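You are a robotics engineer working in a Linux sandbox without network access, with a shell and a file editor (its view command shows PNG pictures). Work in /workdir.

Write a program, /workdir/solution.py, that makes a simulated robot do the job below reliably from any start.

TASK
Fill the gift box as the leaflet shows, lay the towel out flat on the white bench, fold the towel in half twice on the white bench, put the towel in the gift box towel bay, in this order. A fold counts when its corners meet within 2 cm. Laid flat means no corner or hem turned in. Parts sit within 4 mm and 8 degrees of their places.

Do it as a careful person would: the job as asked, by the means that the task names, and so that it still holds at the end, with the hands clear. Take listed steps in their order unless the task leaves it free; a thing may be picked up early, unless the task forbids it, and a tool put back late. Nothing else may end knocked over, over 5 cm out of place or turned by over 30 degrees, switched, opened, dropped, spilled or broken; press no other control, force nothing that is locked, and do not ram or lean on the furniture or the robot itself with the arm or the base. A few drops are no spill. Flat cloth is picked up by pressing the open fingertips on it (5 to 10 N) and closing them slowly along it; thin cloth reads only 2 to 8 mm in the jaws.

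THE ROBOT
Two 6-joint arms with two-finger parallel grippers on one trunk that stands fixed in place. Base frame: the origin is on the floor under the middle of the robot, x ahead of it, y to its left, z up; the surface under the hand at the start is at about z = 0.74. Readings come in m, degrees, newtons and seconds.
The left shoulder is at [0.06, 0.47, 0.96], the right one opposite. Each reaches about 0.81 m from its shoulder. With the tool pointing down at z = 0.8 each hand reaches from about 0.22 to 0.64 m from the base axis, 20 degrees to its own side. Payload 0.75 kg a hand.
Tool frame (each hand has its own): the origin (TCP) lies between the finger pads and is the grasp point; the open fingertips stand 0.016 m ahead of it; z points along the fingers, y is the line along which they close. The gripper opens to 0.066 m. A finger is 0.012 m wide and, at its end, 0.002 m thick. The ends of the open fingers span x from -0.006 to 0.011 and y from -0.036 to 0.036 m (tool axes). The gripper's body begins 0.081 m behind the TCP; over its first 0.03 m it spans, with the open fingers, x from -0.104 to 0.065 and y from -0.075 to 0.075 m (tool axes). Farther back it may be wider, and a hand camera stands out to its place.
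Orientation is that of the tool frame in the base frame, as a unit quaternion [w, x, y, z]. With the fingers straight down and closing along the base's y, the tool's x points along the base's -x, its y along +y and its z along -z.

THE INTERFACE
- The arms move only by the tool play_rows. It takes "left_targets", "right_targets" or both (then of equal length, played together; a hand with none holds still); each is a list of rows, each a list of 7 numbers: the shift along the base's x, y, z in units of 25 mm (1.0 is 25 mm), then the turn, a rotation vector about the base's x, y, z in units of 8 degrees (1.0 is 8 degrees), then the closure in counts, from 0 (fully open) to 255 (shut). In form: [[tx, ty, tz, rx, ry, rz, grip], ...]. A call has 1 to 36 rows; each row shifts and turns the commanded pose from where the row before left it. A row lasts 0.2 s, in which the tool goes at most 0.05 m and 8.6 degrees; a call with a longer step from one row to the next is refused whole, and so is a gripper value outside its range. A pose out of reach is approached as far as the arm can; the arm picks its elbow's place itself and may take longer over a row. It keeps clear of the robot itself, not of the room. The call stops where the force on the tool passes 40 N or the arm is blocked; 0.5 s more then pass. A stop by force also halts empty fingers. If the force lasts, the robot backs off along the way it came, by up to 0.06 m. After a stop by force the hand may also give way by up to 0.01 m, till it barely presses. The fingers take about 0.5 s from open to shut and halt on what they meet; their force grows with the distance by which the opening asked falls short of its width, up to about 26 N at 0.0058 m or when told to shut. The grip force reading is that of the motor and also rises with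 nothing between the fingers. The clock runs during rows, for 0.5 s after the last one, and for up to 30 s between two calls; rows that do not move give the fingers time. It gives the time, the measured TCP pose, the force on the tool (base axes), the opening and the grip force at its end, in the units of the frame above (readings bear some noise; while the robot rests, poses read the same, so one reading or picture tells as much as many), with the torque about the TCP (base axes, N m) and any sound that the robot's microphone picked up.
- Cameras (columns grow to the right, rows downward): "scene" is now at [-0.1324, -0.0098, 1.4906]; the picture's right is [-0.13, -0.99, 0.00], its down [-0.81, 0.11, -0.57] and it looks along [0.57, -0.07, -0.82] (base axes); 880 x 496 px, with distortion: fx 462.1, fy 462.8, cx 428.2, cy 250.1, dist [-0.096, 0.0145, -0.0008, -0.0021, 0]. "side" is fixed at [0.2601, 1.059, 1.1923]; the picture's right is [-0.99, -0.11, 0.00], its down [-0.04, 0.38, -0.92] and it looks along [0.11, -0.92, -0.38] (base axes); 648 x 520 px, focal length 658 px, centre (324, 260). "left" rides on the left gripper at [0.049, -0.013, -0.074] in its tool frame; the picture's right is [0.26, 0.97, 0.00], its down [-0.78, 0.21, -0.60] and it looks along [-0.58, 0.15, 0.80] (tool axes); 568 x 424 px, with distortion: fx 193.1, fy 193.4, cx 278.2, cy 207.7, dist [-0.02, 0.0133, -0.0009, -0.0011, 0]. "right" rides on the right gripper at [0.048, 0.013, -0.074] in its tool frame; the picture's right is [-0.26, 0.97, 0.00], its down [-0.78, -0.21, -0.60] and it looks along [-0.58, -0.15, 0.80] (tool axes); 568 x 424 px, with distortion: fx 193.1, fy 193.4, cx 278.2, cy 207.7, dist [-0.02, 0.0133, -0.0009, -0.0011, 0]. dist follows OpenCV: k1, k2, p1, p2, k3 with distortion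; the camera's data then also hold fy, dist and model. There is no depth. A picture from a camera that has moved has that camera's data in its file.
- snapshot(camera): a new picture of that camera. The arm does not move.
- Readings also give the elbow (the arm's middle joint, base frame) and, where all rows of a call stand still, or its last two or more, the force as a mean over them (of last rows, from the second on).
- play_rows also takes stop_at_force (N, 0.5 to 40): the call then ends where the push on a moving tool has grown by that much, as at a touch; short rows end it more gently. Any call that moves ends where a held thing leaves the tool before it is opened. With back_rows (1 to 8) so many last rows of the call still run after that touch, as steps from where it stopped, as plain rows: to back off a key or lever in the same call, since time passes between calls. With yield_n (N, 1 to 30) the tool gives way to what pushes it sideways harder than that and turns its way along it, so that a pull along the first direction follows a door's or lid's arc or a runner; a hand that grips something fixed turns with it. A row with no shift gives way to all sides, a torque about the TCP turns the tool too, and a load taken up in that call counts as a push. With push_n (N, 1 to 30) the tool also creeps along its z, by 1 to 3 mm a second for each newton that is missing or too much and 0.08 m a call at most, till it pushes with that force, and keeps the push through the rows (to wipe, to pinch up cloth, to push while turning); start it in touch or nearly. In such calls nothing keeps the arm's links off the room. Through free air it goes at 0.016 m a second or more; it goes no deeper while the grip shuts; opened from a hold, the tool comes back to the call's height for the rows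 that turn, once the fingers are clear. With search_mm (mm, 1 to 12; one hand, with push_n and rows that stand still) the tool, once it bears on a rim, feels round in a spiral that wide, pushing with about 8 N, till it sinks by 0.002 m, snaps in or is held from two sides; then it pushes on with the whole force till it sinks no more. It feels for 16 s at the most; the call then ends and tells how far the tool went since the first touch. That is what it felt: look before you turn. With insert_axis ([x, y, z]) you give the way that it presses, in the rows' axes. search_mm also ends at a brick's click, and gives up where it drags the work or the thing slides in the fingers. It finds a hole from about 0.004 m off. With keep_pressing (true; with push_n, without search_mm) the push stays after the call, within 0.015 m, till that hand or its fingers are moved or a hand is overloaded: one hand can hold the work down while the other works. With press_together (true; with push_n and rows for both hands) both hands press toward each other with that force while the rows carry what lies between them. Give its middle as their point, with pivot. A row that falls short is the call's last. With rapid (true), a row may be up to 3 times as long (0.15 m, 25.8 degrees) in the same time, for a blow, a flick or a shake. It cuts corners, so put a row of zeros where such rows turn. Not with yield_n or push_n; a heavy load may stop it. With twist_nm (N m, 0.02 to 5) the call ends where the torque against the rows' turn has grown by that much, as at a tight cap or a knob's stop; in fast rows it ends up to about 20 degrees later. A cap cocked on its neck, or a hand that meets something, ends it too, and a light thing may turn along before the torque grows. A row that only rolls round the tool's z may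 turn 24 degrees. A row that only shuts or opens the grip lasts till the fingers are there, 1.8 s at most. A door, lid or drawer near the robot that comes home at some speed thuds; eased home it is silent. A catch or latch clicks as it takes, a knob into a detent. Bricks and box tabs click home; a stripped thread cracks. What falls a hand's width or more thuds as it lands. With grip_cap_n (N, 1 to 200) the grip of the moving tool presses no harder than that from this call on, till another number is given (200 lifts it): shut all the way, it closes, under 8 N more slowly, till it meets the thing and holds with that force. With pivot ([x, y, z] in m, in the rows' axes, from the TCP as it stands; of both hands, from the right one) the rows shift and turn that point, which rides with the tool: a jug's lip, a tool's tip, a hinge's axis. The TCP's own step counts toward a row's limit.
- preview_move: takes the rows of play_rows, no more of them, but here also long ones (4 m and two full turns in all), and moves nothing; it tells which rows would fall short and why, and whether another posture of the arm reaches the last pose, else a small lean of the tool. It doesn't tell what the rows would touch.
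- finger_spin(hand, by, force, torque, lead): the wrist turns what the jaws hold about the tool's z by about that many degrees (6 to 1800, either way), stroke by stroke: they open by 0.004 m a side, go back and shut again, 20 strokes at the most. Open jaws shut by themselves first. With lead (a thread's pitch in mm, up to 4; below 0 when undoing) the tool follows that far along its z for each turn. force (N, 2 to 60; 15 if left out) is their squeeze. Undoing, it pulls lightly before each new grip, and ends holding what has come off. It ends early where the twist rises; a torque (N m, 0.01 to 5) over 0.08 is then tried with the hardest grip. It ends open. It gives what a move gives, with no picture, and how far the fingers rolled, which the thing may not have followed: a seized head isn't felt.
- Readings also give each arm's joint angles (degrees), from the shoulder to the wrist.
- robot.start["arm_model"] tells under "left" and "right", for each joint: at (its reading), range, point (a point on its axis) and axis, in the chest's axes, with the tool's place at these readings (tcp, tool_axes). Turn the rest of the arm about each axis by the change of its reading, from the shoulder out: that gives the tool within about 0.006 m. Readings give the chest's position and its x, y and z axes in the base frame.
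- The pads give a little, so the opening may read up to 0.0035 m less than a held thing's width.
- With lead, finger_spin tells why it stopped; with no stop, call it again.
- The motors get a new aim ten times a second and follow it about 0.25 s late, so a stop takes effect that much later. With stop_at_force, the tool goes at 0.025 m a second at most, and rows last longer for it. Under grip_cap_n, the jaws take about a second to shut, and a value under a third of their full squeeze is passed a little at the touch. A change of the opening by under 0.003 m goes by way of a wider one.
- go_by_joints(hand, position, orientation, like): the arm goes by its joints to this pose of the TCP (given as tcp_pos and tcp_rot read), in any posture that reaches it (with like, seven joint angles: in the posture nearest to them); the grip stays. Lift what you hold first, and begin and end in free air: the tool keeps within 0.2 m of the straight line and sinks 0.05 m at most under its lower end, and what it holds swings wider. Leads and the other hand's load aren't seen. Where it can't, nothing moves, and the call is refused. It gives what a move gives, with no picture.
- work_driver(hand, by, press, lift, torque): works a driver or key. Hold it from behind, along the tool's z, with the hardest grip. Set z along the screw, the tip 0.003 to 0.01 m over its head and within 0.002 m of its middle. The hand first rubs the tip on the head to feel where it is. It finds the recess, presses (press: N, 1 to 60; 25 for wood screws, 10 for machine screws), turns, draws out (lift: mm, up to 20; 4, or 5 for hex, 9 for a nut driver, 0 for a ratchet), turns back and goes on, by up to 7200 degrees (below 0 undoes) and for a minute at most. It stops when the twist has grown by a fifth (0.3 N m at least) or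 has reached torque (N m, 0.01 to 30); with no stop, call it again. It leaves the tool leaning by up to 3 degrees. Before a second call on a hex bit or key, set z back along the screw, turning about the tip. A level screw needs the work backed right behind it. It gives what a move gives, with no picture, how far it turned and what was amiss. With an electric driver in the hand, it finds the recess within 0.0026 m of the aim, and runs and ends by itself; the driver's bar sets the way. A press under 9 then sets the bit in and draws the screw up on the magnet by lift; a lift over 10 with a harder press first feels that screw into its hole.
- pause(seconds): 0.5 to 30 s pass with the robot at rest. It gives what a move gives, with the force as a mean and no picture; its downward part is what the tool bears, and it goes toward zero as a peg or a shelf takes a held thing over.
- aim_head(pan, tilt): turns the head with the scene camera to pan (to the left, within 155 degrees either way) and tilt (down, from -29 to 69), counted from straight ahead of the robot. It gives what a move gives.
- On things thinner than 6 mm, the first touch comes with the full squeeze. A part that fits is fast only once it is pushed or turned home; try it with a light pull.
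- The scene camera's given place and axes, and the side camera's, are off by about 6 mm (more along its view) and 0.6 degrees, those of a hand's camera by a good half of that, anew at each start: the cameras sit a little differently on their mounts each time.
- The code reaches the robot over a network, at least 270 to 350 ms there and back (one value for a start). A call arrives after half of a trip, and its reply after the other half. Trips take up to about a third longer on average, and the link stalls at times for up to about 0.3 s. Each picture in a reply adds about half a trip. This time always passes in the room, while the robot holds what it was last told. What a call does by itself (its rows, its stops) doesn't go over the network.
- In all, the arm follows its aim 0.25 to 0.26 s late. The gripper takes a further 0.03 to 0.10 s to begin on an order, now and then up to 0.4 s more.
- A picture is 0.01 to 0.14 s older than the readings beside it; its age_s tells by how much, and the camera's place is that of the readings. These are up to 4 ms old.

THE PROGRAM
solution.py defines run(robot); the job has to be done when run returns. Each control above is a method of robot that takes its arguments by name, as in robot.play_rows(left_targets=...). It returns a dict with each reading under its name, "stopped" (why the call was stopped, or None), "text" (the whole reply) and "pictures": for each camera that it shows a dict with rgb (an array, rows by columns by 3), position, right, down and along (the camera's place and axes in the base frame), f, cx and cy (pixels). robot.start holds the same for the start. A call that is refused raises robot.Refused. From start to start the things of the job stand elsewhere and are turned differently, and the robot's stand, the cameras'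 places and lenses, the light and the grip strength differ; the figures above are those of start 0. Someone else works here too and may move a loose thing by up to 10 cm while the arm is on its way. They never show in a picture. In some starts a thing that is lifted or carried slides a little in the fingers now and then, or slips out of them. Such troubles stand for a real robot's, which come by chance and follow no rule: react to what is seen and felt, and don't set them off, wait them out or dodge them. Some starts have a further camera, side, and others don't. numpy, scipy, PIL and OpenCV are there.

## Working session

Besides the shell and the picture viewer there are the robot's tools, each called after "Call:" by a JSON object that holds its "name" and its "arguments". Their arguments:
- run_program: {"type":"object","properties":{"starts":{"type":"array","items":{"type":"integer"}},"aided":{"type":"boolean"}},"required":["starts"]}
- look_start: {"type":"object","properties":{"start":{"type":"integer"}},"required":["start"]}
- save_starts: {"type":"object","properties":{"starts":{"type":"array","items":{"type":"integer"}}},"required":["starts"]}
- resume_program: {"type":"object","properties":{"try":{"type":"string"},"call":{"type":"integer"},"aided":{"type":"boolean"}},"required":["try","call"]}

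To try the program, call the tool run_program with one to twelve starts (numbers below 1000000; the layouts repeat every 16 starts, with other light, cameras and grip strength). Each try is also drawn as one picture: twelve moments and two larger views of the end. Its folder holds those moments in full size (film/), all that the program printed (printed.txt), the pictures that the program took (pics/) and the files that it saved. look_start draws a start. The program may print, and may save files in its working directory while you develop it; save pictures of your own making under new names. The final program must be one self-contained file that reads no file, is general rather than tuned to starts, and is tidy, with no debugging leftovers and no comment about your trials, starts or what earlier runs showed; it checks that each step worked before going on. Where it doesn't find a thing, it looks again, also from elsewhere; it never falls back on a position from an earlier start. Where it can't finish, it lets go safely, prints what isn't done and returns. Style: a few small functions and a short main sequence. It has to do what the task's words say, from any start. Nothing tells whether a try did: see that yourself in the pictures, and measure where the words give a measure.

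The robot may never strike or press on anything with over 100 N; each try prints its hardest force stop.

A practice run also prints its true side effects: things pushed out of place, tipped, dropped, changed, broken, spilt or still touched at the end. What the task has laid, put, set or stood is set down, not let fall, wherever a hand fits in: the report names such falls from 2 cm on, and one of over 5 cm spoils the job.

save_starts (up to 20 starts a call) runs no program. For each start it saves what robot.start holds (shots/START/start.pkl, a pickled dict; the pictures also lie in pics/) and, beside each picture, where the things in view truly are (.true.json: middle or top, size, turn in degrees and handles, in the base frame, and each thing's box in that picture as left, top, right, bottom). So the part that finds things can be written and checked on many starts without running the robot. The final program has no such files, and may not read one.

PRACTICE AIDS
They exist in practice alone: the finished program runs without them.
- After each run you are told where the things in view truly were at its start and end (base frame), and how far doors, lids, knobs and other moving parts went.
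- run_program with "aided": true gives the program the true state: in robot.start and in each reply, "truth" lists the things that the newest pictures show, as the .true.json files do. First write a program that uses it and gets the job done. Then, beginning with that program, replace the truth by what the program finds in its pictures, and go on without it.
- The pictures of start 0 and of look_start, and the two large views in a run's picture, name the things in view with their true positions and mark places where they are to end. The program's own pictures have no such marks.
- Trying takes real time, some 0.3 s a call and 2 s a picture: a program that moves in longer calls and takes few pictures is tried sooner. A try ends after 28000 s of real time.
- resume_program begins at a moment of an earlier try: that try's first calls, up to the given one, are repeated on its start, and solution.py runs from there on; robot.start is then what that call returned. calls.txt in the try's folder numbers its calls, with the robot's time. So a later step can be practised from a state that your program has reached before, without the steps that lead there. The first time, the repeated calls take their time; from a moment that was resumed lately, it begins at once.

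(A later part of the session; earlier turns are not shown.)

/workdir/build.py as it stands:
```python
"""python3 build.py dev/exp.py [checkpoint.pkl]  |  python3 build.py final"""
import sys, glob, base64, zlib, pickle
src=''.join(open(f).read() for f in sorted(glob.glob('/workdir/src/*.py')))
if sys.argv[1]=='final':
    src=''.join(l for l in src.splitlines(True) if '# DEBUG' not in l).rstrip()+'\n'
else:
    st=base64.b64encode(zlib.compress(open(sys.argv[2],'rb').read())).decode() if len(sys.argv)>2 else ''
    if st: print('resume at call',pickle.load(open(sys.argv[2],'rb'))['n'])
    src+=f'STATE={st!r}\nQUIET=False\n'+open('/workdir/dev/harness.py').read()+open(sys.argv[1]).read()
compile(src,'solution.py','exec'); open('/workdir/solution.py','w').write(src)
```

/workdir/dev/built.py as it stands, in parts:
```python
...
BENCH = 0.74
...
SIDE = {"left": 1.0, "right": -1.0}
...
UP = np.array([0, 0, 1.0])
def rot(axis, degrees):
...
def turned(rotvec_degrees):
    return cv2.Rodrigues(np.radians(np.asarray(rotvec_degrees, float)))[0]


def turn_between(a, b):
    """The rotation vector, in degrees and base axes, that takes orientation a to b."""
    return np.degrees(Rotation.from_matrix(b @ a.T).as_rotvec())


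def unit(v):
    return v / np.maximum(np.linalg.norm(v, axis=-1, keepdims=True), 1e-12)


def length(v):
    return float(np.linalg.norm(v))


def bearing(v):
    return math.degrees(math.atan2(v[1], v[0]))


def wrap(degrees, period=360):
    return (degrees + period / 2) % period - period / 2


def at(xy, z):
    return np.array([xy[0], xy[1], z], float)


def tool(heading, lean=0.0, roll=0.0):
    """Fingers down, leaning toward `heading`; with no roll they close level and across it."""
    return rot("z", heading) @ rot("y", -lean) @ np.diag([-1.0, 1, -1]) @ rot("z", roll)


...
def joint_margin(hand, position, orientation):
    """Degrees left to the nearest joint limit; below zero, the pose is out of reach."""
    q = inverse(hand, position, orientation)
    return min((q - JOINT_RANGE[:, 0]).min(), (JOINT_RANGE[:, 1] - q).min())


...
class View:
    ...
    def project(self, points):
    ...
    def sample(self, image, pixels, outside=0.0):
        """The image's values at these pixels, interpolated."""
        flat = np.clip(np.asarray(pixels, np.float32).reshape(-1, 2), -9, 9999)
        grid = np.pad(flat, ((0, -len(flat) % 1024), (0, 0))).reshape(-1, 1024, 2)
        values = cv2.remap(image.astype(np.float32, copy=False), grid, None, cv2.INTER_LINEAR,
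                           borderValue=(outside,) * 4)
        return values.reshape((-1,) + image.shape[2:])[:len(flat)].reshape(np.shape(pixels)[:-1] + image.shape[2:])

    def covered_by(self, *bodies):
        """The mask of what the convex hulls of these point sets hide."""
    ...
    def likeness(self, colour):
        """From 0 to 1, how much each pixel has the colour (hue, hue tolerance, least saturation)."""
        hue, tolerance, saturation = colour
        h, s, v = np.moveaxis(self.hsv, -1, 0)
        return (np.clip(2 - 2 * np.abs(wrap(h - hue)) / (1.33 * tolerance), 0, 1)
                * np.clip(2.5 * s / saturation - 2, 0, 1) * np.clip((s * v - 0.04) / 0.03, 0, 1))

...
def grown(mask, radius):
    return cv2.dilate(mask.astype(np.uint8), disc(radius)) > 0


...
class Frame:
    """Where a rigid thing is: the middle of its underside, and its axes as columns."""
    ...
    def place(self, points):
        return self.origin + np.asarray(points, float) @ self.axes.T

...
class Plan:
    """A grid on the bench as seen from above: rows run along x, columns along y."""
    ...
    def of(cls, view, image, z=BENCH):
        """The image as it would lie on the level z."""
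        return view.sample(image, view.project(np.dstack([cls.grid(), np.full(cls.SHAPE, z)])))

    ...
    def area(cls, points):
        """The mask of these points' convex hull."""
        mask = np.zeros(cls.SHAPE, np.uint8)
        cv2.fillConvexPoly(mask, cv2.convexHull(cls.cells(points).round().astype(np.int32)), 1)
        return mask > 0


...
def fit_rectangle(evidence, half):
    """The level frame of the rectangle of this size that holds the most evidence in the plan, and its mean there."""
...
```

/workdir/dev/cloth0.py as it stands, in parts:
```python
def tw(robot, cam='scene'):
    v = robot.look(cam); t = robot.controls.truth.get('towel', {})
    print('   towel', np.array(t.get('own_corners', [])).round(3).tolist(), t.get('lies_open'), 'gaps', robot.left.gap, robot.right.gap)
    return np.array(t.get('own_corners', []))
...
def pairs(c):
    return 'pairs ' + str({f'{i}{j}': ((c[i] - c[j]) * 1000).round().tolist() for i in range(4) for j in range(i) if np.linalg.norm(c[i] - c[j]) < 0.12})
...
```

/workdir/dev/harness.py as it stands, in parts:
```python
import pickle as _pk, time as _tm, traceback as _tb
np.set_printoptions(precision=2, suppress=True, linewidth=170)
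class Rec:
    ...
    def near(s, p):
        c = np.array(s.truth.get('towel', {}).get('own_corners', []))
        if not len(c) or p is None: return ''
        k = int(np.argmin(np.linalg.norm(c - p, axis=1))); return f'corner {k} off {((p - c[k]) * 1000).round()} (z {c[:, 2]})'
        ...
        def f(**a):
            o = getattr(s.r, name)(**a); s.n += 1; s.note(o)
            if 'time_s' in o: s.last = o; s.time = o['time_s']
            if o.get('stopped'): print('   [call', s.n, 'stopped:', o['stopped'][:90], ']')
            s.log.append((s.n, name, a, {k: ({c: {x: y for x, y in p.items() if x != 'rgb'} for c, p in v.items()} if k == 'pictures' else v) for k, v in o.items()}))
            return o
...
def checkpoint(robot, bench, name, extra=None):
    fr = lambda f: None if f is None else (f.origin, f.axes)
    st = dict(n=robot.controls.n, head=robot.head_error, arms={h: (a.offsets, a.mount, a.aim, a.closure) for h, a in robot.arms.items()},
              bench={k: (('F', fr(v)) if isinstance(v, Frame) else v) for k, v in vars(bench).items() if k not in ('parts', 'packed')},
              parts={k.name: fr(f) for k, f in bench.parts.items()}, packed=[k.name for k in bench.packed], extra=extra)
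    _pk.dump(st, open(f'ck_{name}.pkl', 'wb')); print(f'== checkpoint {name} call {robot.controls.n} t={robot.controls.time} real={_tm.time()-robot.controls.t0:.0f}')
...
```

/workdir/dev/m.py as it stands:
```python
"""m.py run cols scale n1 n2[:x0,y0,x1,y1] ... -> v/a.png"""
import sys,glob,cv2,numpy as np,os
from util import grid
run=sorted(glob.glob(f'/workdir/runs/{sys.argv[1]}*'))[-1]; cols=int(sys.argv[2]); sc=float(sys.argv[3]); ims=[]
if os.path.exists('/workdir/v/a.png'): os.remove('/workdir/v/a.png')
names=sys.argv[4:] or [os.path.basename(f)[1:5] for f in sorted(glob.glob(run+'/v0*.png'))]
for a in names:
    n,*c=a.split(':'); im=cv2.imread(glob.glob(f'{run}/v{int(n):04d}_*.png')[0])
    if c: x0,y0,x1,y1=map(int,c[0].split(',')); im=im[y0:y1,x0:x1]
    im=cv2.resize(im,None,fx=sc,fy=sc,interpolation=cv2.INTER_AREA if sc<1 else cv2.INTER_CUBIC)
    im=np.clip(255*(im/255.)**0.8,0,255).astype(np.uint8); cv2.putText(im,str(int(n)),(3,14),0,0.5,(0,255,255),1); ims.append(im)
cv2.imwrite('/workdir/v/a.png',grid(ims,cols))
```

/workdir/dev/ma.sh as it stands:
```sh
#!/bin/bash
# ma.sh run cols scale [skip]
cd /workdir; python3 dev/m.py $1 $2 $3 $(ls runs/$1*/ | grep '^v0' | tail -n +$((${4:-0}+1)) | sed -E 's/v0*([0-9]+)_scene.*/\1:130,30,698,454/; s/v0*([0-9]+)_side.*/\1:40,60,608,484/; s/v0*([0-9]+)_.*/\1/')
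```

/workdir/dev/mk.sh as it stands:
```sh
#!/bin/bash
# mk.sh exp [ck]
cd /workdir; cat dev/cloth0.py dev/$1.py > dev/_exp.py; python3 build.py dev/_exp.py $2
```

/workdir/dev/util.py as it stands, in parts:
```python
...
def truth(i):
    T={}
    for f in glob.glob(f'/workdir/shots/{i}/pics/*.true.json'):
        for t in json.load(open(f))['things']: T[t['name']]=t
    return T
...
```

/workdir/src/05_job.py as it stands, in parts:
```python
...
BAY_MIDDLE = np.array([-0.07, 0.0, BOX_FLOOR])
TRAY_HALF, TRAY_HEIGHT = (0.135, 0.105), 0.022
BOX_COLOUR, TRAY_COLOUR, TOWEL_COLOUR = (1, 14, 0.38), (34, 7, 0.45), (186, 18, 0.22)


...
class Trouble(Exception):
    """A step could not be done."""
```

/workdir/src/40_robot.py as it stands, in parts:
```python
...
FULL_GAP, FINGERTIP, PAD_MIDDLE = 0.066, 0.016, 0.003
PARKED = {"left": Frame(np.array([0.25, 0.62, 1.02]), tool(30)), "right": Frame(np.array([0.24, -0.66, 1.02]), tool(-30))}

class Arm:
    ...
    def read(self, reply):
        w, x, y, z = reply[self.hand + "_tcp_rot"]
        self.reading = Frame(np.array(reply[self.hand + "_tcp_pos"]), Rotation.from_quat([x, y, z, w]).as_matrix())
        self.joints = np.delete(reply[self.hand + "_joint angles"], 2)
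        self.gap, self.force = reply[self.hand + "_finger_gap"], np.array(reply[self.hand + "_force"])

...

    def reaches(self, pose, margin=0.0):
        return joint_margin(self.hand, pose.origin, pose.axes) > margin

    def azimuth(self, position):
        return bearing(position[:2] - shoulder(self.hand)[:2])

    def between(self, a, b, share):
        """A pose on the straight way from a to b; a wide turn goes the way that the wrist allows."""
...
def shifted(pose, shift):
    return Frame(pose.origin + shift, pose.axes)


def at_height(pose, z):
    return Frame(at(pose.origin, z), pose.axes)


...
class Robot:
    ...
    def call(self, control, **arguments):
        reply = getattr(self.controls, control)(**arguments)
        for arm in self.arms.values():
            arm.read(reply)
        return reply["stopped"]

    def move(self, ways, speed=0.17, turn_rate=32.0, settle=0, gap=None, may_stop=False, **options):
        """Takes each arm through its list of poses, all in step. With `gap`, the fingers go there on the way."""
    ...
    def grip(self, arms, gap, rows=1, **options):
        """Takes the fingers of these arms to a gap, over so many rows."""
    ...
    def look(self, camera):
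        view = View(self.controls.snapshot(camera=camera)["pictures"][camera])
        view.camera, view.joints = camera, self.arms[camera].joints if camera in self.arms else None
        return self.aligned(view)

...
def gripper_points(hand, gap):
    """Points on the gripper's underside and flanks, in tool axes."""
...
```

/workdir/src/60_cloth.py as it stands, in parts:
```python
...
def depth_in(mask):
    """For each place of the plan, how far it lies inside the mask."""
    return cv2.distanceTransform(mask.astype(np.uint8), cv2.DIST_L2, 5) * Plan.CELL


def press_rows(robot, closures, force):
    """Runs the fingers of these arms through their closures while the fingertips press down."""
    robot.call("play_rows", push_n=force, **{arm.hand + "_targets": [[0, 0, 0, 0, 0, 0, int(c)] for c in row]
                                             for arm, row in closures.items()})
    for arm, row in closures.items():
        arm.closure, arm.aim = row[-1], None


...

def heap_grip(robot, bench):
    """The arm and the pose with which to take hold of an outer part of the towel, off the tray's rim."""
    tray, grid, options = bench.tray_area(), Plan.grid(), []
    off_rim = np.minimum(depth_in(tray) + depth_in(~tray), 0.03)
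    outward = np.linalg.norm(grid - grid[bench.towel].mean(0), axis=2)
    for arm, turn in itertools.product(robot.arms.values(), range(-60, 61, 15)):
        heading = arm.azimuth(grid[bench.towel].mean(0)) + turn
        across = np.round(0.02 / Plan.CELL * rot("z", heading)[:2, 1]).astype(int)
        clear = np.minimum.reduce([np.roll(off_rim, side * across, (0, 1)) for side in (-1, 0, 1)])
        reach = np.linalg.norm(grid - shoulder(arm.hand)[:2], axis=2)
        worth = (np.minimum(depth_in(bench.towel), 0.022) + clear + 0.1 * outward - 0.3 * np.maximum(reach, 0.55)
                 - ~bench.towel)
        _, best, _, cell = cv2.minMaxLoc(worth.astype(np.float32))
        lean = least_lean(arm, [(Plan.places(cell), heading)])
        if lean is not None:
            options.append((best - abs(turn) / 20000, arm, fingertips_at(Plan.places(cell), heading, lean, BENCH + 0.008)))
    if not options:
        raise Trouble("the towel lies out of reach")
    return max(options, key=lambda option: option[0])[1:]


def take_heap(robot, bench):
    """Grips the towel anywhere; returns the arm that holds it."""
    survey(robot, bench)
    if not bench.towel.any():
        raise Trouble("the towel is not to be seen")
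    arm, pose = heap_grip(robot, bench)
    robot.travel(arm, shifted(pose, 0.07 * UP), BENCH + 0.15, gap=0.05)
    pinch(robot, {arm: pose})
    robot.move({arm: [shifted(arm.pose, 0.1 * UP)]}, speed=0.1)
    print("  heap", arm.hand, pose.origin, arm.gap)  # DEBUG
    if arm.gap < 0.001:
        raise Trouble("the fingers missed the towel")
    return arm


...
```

```bash
cd /workdir && cat > dev/e_keep.py <<'E'
def experiment(robot, bench, extra):
    res = []
    for arm, y in ((robot.right, -0.05), (robot.left, 0.35)):
        s = SIDE[arm.hand]
        for name, axes, z in (('h90 t0', tool(-90 * s), 0.003), ('h90 t13', turned([0, -13, 0]) @ tool(-90 * s), 0.006), ('h90 t13 l20', turned([0, -13, 0]) @ tool(-90 * s, 20), 0.006), ('h90 t25', turned([0, -25, 0]) @ tool(-90 * s), 0.008),
                              ('h0', tool(0), 0.003), ('h0 l20', tool(0, 20), 0.003), ('h45 l20', tool(-45 * s, 20), 0.003), ('h90 t0 z50', tool(-90 * s), 0.05), ('h90 t13 z100', turned([0, -13, 0]) @ tool(-90 * s), 0.1)):
            lo, hi = 0.13, 0.33; why = ''
            for _ in range(6):
                x = (lo + hi) / 2
                p = Frame(np.array([x, y, BENCH + z]) - axes @ [PAD_MIDDLE, 0, FINGERTIP], axes)
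                mid = Frame(np.array([0.36, y, 0.85]), axes); r0 = arm.reading
                rows = [[*((mid.origin - r0.origin) / 0.025), *(turn_between(r0.axes, axes) / 8), 120], [*((p.origin - mid.origin) / 0.025), 0, 0, 0, 120]]
                t = robot.controls.preview_move(**{arm.hand + '_targets': [[float(v) for v in r] for r in rows]})['text']
                if 'short' in t and 'row 2' in t: lo = x; why = t
                else: hi = x
            pts = Frame(np.array([hi, y, BENCH + z]) - axes @ [PAD_MIDDLE, 0, FINGERTIP], axes).place(gripper_points(arm.hand, 0.035))
            k = np.argmin(pts[:, 0])
            print(arm.hand, name, 'xmin', round(hi, 3), 'rear point', pts[k].round(3).tolist(), why[why.find('(row'):][:70])
E
dev/mk.sh e_keep runs/026_start0/ck_flat.pkl; sed -i 's/np.set_printoptions(precision=2/np.set_printoptions(precision=3/' dev/harness.py
```

```text
resume at call 232
```

Call:
{"name": "resume_program", "arguments": {"try": "026_start0", "call": 232, "aided": false}}

```text
start 0: the program ran to its end; ended at 514 s after 108 calls; force stops 0; side effects: gift tray was pushed out of place; picture: runs/033_start0/film.png
truly, at the start (base frame, m): gift box middle [0.45, -0.369, 0.758], turned -173.0 degrees; shampoo bottle middle [0.556, 0.012, 0.781], turned -158.0 degrees; body wash bottle middle [0.474, -0.049, 0.781], turned 112.0 degrees; lotion bottle middle [0.564, -0.171, 0.781], turned 162.0 degrees; bath oil bottle middle [0.348, 0.114, 0.781], turned 98.0 degrees; bath salt jar middle [0.326, -0.02, 0.766], turned -52.0 degrees; hand cream jar middle [0.459, -0.162, 0.763], turned -168.0 degrees; candle tin middle [0.445, 0.122, 0.761], turned -161.0 degrees; towel middle [0.457, 0.279, 0.773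], its own corners [[0.359, 0.289, 0.747], [0.447, 0.339, 0.747], [0.6, 0.235, 0.757], [0.488, 0.351, 0.798]], 23% lying open; white bench top [0.59, -0.08, 0.74], turned -90.0 degrees; gift box towel bay top [0.519, -0.36, 0.744], turned -173.0 degrees; towel tray middle [0.476, 0.334, 0.751], turned -75.0 degrees
truly, at the end (base frame, m): gift box middle [0.451, -0.366, 0.758], turned -173.0 degrees; shampoo bottle middle [0.335, -0.476, 0.785], turned -163.0 degrees; body wash bottle middle [0.325, -0.414, 0.785], turned 78.0 degrees; lotion bottle middle [0.319, -0.353, 0.785], turned -154.0 degrees; bath oil bottle middle [0.311, -0.29, 0.785], turned 69.0 degrees; bath salt jar middle [0.399, -0.459, 0.77], turned -110.0 degrees; hand cream jar middle [0.388, -0.374, 0.767], turned 170.0 degrees; candle tin middle [0.379, -0.291, 0.765], turned -69.0 degrees; towel middle [0.38, 0.121, 0.743], its own corners [[0.262, 0.341, 0.749], [0.513, 0.326, 0.743], [0.478, -0.108, 0.743], [0.243, -0.074, 0.743]], 96% lying open; white bench top [0.59, -0.08, 0.74], turned -90.0 degrees; gift box towel bay top [0.52, -0.357, 0.744], turned -173.0 degrees
right h90 t0 xmin 0.221 rear point [0.146, -0.007, 0.84] (row 2: the arm would meet the robot's body; short by 0.007 m and 0.0 
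right h90 t13 xmin 0.271 rear point [0.176, -0.027, 0.824] (row 2: the arm would meet the robot's body; short by 0.004 m and 0.0 
right h90 t13 l20 xmin 0.271 rear point [0.174, -0.043, 0.832] (row 2: the arm would meet the robot's body; short by 0.004 m and 0.0 
right h90 t25 xmin 0.293 rear point [0.184, -0.007, 0.804] (row 2: the arm would meet the robot's body; short by 0.004 m and 0.0 
right h0 xmin 0.227 rear point [0.164, -0.052, 0.829] (row 2: the arm would meet the robot's body; short by 0.005 m and 0.0 
right h0 l20 xmin 0.268 rear point [0.172, -0.052, 0.821] (row 2: the arm would meet the robot's body; short by 0.006 m and 0.0 
right h45 l20 xmin 0.258 rear point [0.157, -0.045, 0.821] (row 2: the arm would meet the robot's body; short by 0.007 m and 0.0 
right h90 t0 z50 xmin 0.214 rear point [0.139, -0.007, 0.887] (row 2: the arm would meet the robot's body; short by 0.004 m and 0.0 
right h90 t13 z100 xmin 0.133 rear point [0.038, -0.027, 0.918] 
left h90 t0 xmin 0.221 rear point [0.146, 0.307, 0.84] (row 2: the arm would meet the robot's body; short by 0.004 m and 0.0 
left h90 t13 xmin 0.268 rear point [0.173, 0.327, 0.824] (row 2: the arm would meet the robot's body; short by 0.007 m and 0.0 
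left h90 t13 l20 xmin 0.302 rear point [0.205, 0.343, 0.832] (row 2: joint 6 at its end (1 is at the shoulder); short by 0.005 m an
left h90 t25 xmin 0.289 rear point [0.18, 0.307, 0.804] (row 2: the arm would meet the robot's body; short by 0.005 m and 0.0 
left h0 xmin 0.224 rear point [0.161, 0.322, 0.829] (row 2: the arm would meet the robot's body; short by 0.004 m and 0.0 
left h0 l20 xmin 0.264 rear point [0.169, 0.322, 0.821] (row 2: the arm would meet the robot's body; short by 0.004 m and 0.0 
left h45 l20 xmin 0.258 rear point [0.157, 0.345, 0.821] (row 2: the arm would meet the robot's body; short by 0.004 m and 0.0 
left h90 t0 z50 xmin 0.211 rear point [0.136, 0.307, 0.887] (row 2: the arm would meet the robot's body; short by 0.004 m and 0.0 
left h90 t13 z100 xmin 0.136 rear point [0.041, 0.327, 0.918] (row 2: the arm would meet the robot's body; short by 0.003 m and 0.0 
end t=470.8 real=65
```

```bash
cd /workdir && python3 - <<'E'
s=open('src/40_robot.py').read()
s=s.replace('''    def reaches(self, pose, margin=0.0):
        return joint_margin(self.hand, pose.origin, pose.axes) > margin
''','''    def reaches(self, pose, margin=0.0):
        """Whether the joints allow this pose, and the gripper's body keeps off the robot's own platform."""
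        x, _, z = pose.place(GRIPPER_BODY).T
        if np.any((x < np.where(z < 0.835, 0.18, 0.148) + 0.002 * margin) & (z < 0.9)):
            return False
        return joint_margin(self.hand, pose.origin, pose.axes) > margin
''')
s=s.replace('''PARKED = {''','''GRIPPER_BODY = np.array([*itertools.product((-0.04, 0.04), (-0.075, 0.075), [-0.081]), (0.066, 0, -0.07), (-0.104, 0, -0.081)])
PARKED = {''')
open('src/40_robot.py','w').write(s)

s=open('src/05_job.py').read()
s=s.replace("TRAY_HALF, TRAY_HEIGHT = (0.135, 0.105), 0.022\n","TRAY_HALF, TRAY_HEIGHT = (0.135, 0.105), 0.022\nTOWEL_LENGTH, TOWEL_WIDTH, LAYER = 0.432, 0.25, 0.0028\n")
open('src/05_job.py','w').write(s)

s=open('src/60_cloth.py').read()
a=s.index('def press_rows('); b=s.index('def heap_grip')
s=s[:a]+'''def edge_pose(arm, tips, inward, tilt, heading=None):
    """The fingertips at `tips`, closing along `inward` and tipped that way, with the least lean that reaches."""
    if heading is None:
        heading = min((bearing(inward) + 90, bearing(inward) - 90), key=lambda h: abs(wrap(h - arm.azimuth(tips))))
    for more, lean in itertools.product((0, 6, 12, 18), range(0, 37, 3)):
        axes = turned((tilt + more) * np.cross(inward, UP)) @ tool(heading, lean)
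        pose = Frame(tips - axes @ [PAD_MIDDLE, 0, FINGERTIP], axes)
        if arm.reaches(pose, 1.5):
            return pose
    raise Trouble(f"the towel lies out of the {arm.hand} arm's reach")


def fingertips(arm):
    return arm.pose.place([PAD_MIDDLE, 0, FINGERTIP])


def lowest_tip_height(pose, gap):
    """How far the lowest corner of the fingertips is above the bench."""
    return pose.place(list(itertools.product((-0.002, 0.008), (-gap / 2, gap / 2), [FINGERTIP])))[:, 2].min() - BENCH


def press(robot, shifts, closures, force):
    """Shifts the hands and runs their fingers through the closures while the fingertips press down."""
    robot.call("play_rows", push_n=force, **{
        arm.hand + "_targets": [[*(shifts[arm] * (k < len(row) - 2) / (len(row) - 2) / 0.025).tolist(), 0, 0, 0, int(c)]
                                for k, c in enumerate(row)] for arm, row in closures.items()})
    for arm, row in closures.items():
        arm.closure, arm.aim = row[-1], None


def touch_down(robot, poses, height=0.0):
    """Lowers the open fingertips at these poses till they bear on what lies there, about `height` over the bench."""
    poses = {arm: shifted(pose, (height + 0.006 - lowest_tip_height(pose, arm.gap)) * UP) for arm, pose in poses.items()}
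    robot.move({arm: [shifted(pose, 0.008 * UP), pose] for arm, pose in poses.items()}, speed=0.04, may_stop=True)
    for _ in range(4):
        before = {arm: arm.pose.origin[2] for arm in poses}
        press(robot, dict.fromkeys(poses, np.zeros(3)), {arm: [arm.closure] * 4 for arm in poses}, 8)
        print("  touch", [(round(1000 * lowest_tip_height(arm.pose, arm.gap), 1), arm.force[2]) for arm in poses])  # DEBUG
        if all(before[arm] - arm.pose.origin[2] < 0.0005 or arm.force[2] > 9 for arm in poses):
            return


def pinch(robot, arm, pose, height):
    """Presses the open fingertips on the cloth at this pose and closes them slowly along it."""
    touch_down(robot, {arm: pose}, height)
    press(robot, {arm: np.zeros(3)}, {arm: np.r_[np.linspace(arm.closure, 255, 12), 255, 255]}, 8)


SCOOPS = {1: (0.022, 0.007, 13), 2: (0.024, 0.009, 20), 4: (0.03, 0.012, 25)}  # by layers: inside, outside, tilt


def scoop_pose(arm, hem, inward, layers, height=0.0):
    inside, outside, tilt = SCOOPS[layers]
    return edge_pose(arm, at(hem + inward * (inside - outside) / 2, BENCH + 0.006 + height), inward, tilt)


def scoop(robot, hems, layers):
    """Takes hems, given as (point, inward): one fingertip pins the cloth, the other slides under its edge."""
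    inside, outside, tilt = SCOOPS[layers]
    touch_down(robot, {arm: scoop_pose(arm, *hem, layers) for arm, hem in hems.items()})
    gap = inside + outside
    sink = max(gap / 2 * math.sin(math.radians(tilt)) - layers * LAYER, 0)
    press(robot, {arm: inward * gap / 2 - sink * UP for arm, (_, inward) in hems.items()},
          {arm: np.r_[np.linspace(arm.closure, 255, 9)[1:], 255, 255] for arm in hems}, 6)
    robot.move({arm: [shifted(arm.pose, 0.022 * UP)] for arm in hems}, speed=0.06, may_stop=True)
    print("  scoop", [(arm.hand, arm.gap) for arm in hems])  # DEBUG
    return all(holds_cloth(arm, layers) for arm in hems)


def holds_cloth(arm, layers=1):
    return arm.gap > 0.002 * layers - 0.0008


def towel_evidence(view, hidden=False):
    """For each pixel: 1 where it shows the towel, -1 where it doesn't, 0 where something is in the way."""
    like = view.likeness(TOWEL_COLOUR)
    return (2 * like - 1) * ~(view.robot_mask & (like < 0.5) | hidden)


def fit_corner(view, guess, reach, hidden=False):
    """The towel's corner near the guess, a frame whose x and y run along its hems; and how fully its tip shows."""
    evidence, radius, found = towel_evidence(view, hidden), reach + 0.04, []
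    steps = np.arange(-radius, radius, 0.001)
    grid = np.stack(np.meshgrid(steps, steps, [0], indexing="ij"), -1)[:, :, 0]
    away = np.linalg.norm(grid, axis=2)
    for turn in range(-18, 19, 3):
        frame = Frame(guess.origin, rot("z", turn) @ guess.axes)
        seen = view.sample(evidence, view.project(frame.place(grid))) * (away < radius)
        score = seen[::-1, ::-1].cumsum(0).cumsum(1)[::-1, ::-1] - 200 * away - 1e6 * (away > reach) - 0.03 * turn ** 2
        row, column = np.unravel_index(np.argmax(score), score.shape)
        tip = seen[row + 3:row + 20, column + 3:column + 20]
        found.append((score.max(), Frame(frame.place(grid[row, column]), frame.axes),
                      np.maximum(tip, 0).sum() / max(np.abs(tip).sum(), 60)))
    return max(found, key=lambda f: f[0])[1:]


def corner_frame(place, along, across, layers=1):
    """A corner on the bench; its x is `along` one hem, its y is the level normal on the side of `across`."""
    x = unit(at(along, 0))
    y = np.cross(UP, x) * np.sign(np.cross(UP, x)[:2] @ across[:2])
    return Frame(at(place, BENCH + layers * LAYER * 0.7), np.array([x, y, UP]).T)


def towel_corners(view, size, heading, layers=1):
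    """The corners of a towel that lies as a rectangle of about this size, its length about along the heading.

    Returns their frames (x along the length) in the order start-left, end-left, end-right, start-right,
    and the share of the rectangle's outline that the towel's own outline follows."""
    plan = Plan.of(view, towel_evidence(view), BENCH + layers * LAYER)
    middle, _ = fit_rectangle(plan, np.array(size) / 2)
    axes = rot("z", heading + wrap(middle.heading - heading, 180))
    fits = [fit_corner(view, corner_frame(middle.origin + axes @ [a * size[0] / 2, b * size[1] / 2, 0], -a * axes[:, 0],
                                          -b * axes[:, 1], layers), 0.025) for a, b in ((-1, 1), (1, 1), (1, -1), (-1, -1))]
    corners = [corner for corner, _ in fits]
    inside = Plan.area(np.array([corner.origin for corner in corners]))
    missing = ((plan < 0) & (depth_in(inside) > 0.012)).sum() + ((plan > 0) & grown(inside, 30) & ~grown(inside, 8)).sum()
    print("  corners", [(c.origin[:2].round(3).tolist(), round(float(f), 2)) for c, f in fits], missing)  # DEBUG
    return corners, min(fill for _, fill in fits) > 0.75 and missing * Plan.CELL ** 2 < 0.0004


'''+s[b:]
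s=s.replace("gap=0.05)\n    pinch(robot, {arm: pose})","gap=0.055)\n    pinch(robot, arm, pose, 0.008)")
open('src/60_cloth.py','w').write(s)
E
cat > src/75_fold.py <<'E'
# ---------------------------------------------------------------- folding

INSET = 0.025  # a hem is held this far from its corner


def see_corner(robot, arm, guess, reach, hidden=lambda view: False):
    view = robot.look(arm.hand)
    corner, fill = fit_corner(view, guess, reach, hidden(view))
    print("  corner", arm.hand, (corner.origin - guess.origin) * 1000, round(float(fill), 2), robot.controls.near(corner.origin))  # DEBUG
    if fill < 0.5:
        raise Trouble("a corner of the towel is not where it was seen")
    return corner


def take_hems(robot, corners, inset, layers):
    """Has each arm scoop the hem that runs along its corner's x, `inset` from that corner."""
    def hems():
        return {arm: (corner.place([inset, 0, 0]), corner.axes[:, 1]) for arm, corner in corners.items()}

    for _ in range(3):
        hover = {arm: scoop_pose(arm, *hem, layers, 0.035) for arm, hem in hems().items()}
        level = max(BENCH + 0.1, *(arm.pose.origin[2] for arm in corners))
        robot.move({arm: [at_height(pose, level), pose] for arm, pose in hover.items()}, settle=1,
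                   gap=sum(SCOOPS[layers][:2]))
        corners = {arm: see_corner(robot, arm, corner, 0.02) for arm, corner in corners.items()}
        if scoop(robot, hems(), layers):
            return corners
        let_go(robot, {arm: -inward for arm, (_, inward) in hems().items()})
    raise Trouble("the fingers keep missing the towel's hem")


def let_go(robot, ways):
    """Opens the fingers so that each hem falls the way given, and lifts the hands."""
    robot.move({arm: [shifted(arm.pose, 0.016 * way + 0.003 * UP)] for arm, way in ways.items()}, speed=0.03, gap=0.042,
               settle=1, may_stop=True)
    robot.move({arm: [shifted(arm.pose, 0.04 * UP)] for arm in ways}, speed=0.08, may_stop=True)


def lifted_half(arm, way, half):
    """Points round the half of the towel that hangs from the fingers, back toward the fold."""
    frame = Frame(fingertips(arm), np.array([way, np.cross(UP, way), UP]).T)
    low = BENCH - frame.origin[2]
    return frame.place([(x, y, z) for y in (-0.1, 0.1) for x, z in ((0.012, 0.03), (0.012, -0.012), (-half, low), (-half, 0.03))])


def fold_over(robot, starts, goals, inset, layers, pull=0.0):
    """Folds the towel so that the corner at each arm's start comes onto the corner at its goal.

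    Their frames have x along the hem and y toward the fold. With `pull`, the towel is drawn back so far first."""
    starts = take_hems(robot, starts, inset, layers)
    tips = {arm: fingertips(arm) for arm in starts}
    way = unit(sum(at(goals[arm].origin - starts[arm].origin, 0) for arm in starts))
    half = np.mean([length(goals[arm].origin - starts[arm].origin) for arm in starts]) / 2
    headings, tilt = {arm: bearing(-arm.pose.axes[:, 0]) for arm in starts}, SCOOPS[layers][2]
    headings = {arm: bearing(way) + 90 * np.sign(wrap(heading - bearing(way))) for arm, heading in headings.items()}

    def pose(arm, xy, height):
        return edge_pose(arm, at(xy, BENCH + height), way, tilt * min(height / half + 0.4, 1), headings[arm])

    def short_of_goal(arm, back, height):
        return pose(arm, goals[arm].place([inset, 0, 0]) - back * way, height)

    top = half - 0.018
    robot.move({arm: [pose(arm, tips[arm] + share * (top - pull) * way, height * top)
                      for share, height in ((0.35, 0.55), (0.75, 0.9), (1.05, 1.0))] for arm in starts}, speed=0.1)
    goals = {arm: shifted(goal, -pull * way) for arm, goal in goals.items()}
    for back, height, reach in ((0.07, 0.06, 0.035), (0.04, 0.03, 0.015)):
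        robot.move({arm: [short_of_goal(arm, back, height)] for arm in starts}, speed=0.08, settle=1)
        if not all(holds_cloth(arm, layers) for arm in starts):
            raise Trouble("the towel slipped out of the fingers")
        goals = {arm: see_corner(robot, arm, goal, reach, lambda view: view.covered_by(lifted_half(arm, way, half)))
                 for arm, goal in goals.items()}
    robot.move({arm: [short_of_goal(arm, 0.01, 0.007 + 2 * layers * LAYER)] for arm in starts}, speed=0.05, settle=1)
    let_go(robot, dict.fromkeys(starts, way))
    return goals


def fold_lengthwise(robot, corners):
    """With both hands, lays the near long hem on the far one."""
    far_left, far_right, near_right, near_left = corners
    starts = {robot.left: near_left, robot.right: near_right}
    goals = {robot.left: far_left, robot.right: far_right}
    crease = np.mean([corner.origin[0] for corner in corners])
    return fold_over(robot, starts, goals, INSET, 1, pull=max(crease - 0.34, 0))


def swapped(corner):
    return Frame(corner.origin, corner.axes[:, [1, 0, 2]])


def fold_across(robot, corners):
    """With the left hand, lays the strip's left end on its right end."""
    far_left, far_right, _, _ = corners
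    return fold_over(robot, {robot.left: swapped(far_left)}, {robot.left: swapped(far_right)}, 0.045, 2)
E
cat > dev/e_f7.py <<'E'
def experiment(robot, bench, extra):
    L, R = robot.left, robot.right
    yl, yr = 0.345, -0.065
    def both(x, z, lean=20, dx=0.045): return {L: Frame(np.array([x, yl, z - 0.012]), tool(-45, lean)), R: Frame(np.array([x + dx, yr, z]), tool(50, lean))}
    W = [both(0.59, 1.02, 60), both(0.59, 0.99, 55), both(0.49, 0.945, 45), both(0.325, 0.80), both(0.305, 0.772)]
    robot.move({a: [w[a] for w in W[:2]] for a in (L, R)}, speed=0.12, settle=1)
    robot.move({a: [w[a] for w in W[2:]] for a in (L, R)}, speed=0.15, settle=1)
    robot.grip([L, R], 0.04, rows=3)
    robot.move({L: [shifted(L.pose, [-0.015, 0.015, 0.02]), shifted(L.pose, [-0.02, 0.15, 0.13])], R: [shifted(R.pose, [-0.015, -0.015, 0.02]), shifted(R.pose, [-0.06, -0.2, 0.2])]})
    checkpoint(robot, bench, 'flat', extra)
    v = robot.look('scene'); print(np.array(robot.controls.truth['towel']['own_corners']))
    corners, ok = towel_corners(v, (TOWEL_LENGTH, TOWEL_WIDTH), -90); print(ok)
    fold_lengthwise(robot, corners)
    robot.look('left'); print(pairs(tw(robot, 'right')))
    robot.move({L: [shifted(L.pose, [-0.1, 0.15, 0.08])], R: [shifted(R.pose, [-0.15, -0.25, 0.15])]})
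    checkpoint(robot, bench, 'fold1', extra)
    v = robot.look('scene')
    corners, ok = towel_corners(v, (TOWEL_LENGTH, TOWEL_WIDTH / 2), -90, 2); print(ok)
    fold_across(robot, corners)
    print(pairs(tw(robot, 'left')))
    robot.move({L: [shifted(L.pose, [-0.1, 0.4, 0.15])]})
    checkpoint(robot, bench, 'fold2', extra)
    print(pairs(tw(robot)))
E
dev/mk.sh e_f7 runs/025_start0/ck_edge.pkl
```

```text
resume at call 224
```

Call:
{"name": "resume_program", "arguments": {"try": "025_start0", "call": 224, "aided": true}}

```text
start 0: the program ran to its end; ended at 472 s after 8 calls; force stops 0; side effects: gift tray was pushed out of place; picture: runs/034_start0/film.png
truly, at the start (base frame, m): gift box middle [0.45, -0.369, 0.758], turned -173.0 degrees; shampoo bottle middle [0.556, 0.012, 0.781], turned -158.0 degrees; body wash bottle middle [0.474, -0.049, 0.781], turned 112.0 degrees; lotion bottle middle [0.564, -0.171, 0.781], turned 162.0 degrees; bath oil bottle middle [0.348, 0.114, 0.781], turned 98.0 degrees; bath salt jar middle [0.326, -0.02, 0.766], turned -52.0 degrees; hand cream jar middle [0.459, -0.162, 0.763], turned -168.0 degrees; candle tin middle [0.445, 0.122, 0.761], turned -161.0 degrees; towel middle [0.457, 0.279, 0.773], its own corners [[0.359, 0.289, 0.747], [0.447, 0.339, 0.747], [0.6, 0.235, 0.757], [0.488, 0.351, 0.798]], 23% lying open; white bench top [0.59, -0.08, 0.74], turned -90.0 degrees; gift box towel bay top [0.519, -0.36, 0.744], turned -173.0 degrees; towel tray middle [0.476, 0.334, 0.751], turned -75.0 degrees
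truly, at the end (base frame, m): gift box middle [0.451, -0.366, 0.758], turned -173.0 degrees; shampoo bottle middle [0.335, -0.476, 0.785], turned -163.0 degrees; body wash bottle middle [0.325, -0.414, 0.785], turned 78.0 degrees; lotion bottle middle [0.319, -0.353, 0.785], turned -154.0 degrees; bath oil bottle middle [0.311, -0.29, 0.785], turned 69.0 degrees; bath salt jar middle [0.399, -0.459, 0.77], turned -110.0 degrees; hand cream jar middle [0.388, -0.374, 0.767], turned 170.0 degrees; candle tin middle [0.379, -0.291, 0.765], turned -69.0 degrees; towel middle [0.417, 0.135, 0.743], its own corners [[0.287, 0.349, 0.749], [0.538, 0.347, 0.743], [0.531, -0.088, 0.744], [0.288, -0.065, 0.743]], 96% lying open; white bench top [0.59, -0.08, 0.74], turned -90.0 degrees; gift box towel bay top [0.52, -0.357, 0.744], turned -173.0 degrees
== checkpoint flat call 228 t=464.2 real=44
   [229 scene]
[[ 0.287  0.349  0.749]
 [ 0.538  0.347  0.743]
 [ 0.531 -0.088  0.744]
 [ 0.288 -0.065  0.743]]
  corners [([0.539, 0.347], 1.0), ([0.533, -0.09], 1.0), ([0.288, -0.067], 1.0), ([0.288, 0.346], 1.0)] 0
True
   [231 left]
  corner left [1. 1. 0.] 1.0 corner 0 off [ 2. -2. -7.] (z [0.749 0.743 0.744 0.743])
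   [232 right]
  corner right [1.308 2.879 0.   ] 1.0 corner 3 off [ 1.  1. -1.] (z [0.749 0.743 0.744 0.743])
Traceback (most recent call last):
  File "solution.py", line 1599, in run
    try: experiment(robot, bench, extra)
  File "solution.py", line 1688, in experiment
    fold_lengthwise(robot, corners)
  File "solution.py", line 1535, in fold_lengthwise
    return fold_over(robot, starts, goals, INSET, 1, pull=max(crease - 0.34, 0))
  File "solution.py", line 1501, in fold_over
    starts = take_hems(robot, starts, inset, layers)
  File "solution.py", line 1477, in take_hems
    if scoop(robot, hems(), layers):
TypeError: scoop() missing 2 required positional arguments: 'inward' and 'gap'
end t=470.1 real=56
```

```bash
cd /workdir; dev/ma.sh 034 4 0.55
```

```text
(no output)
```

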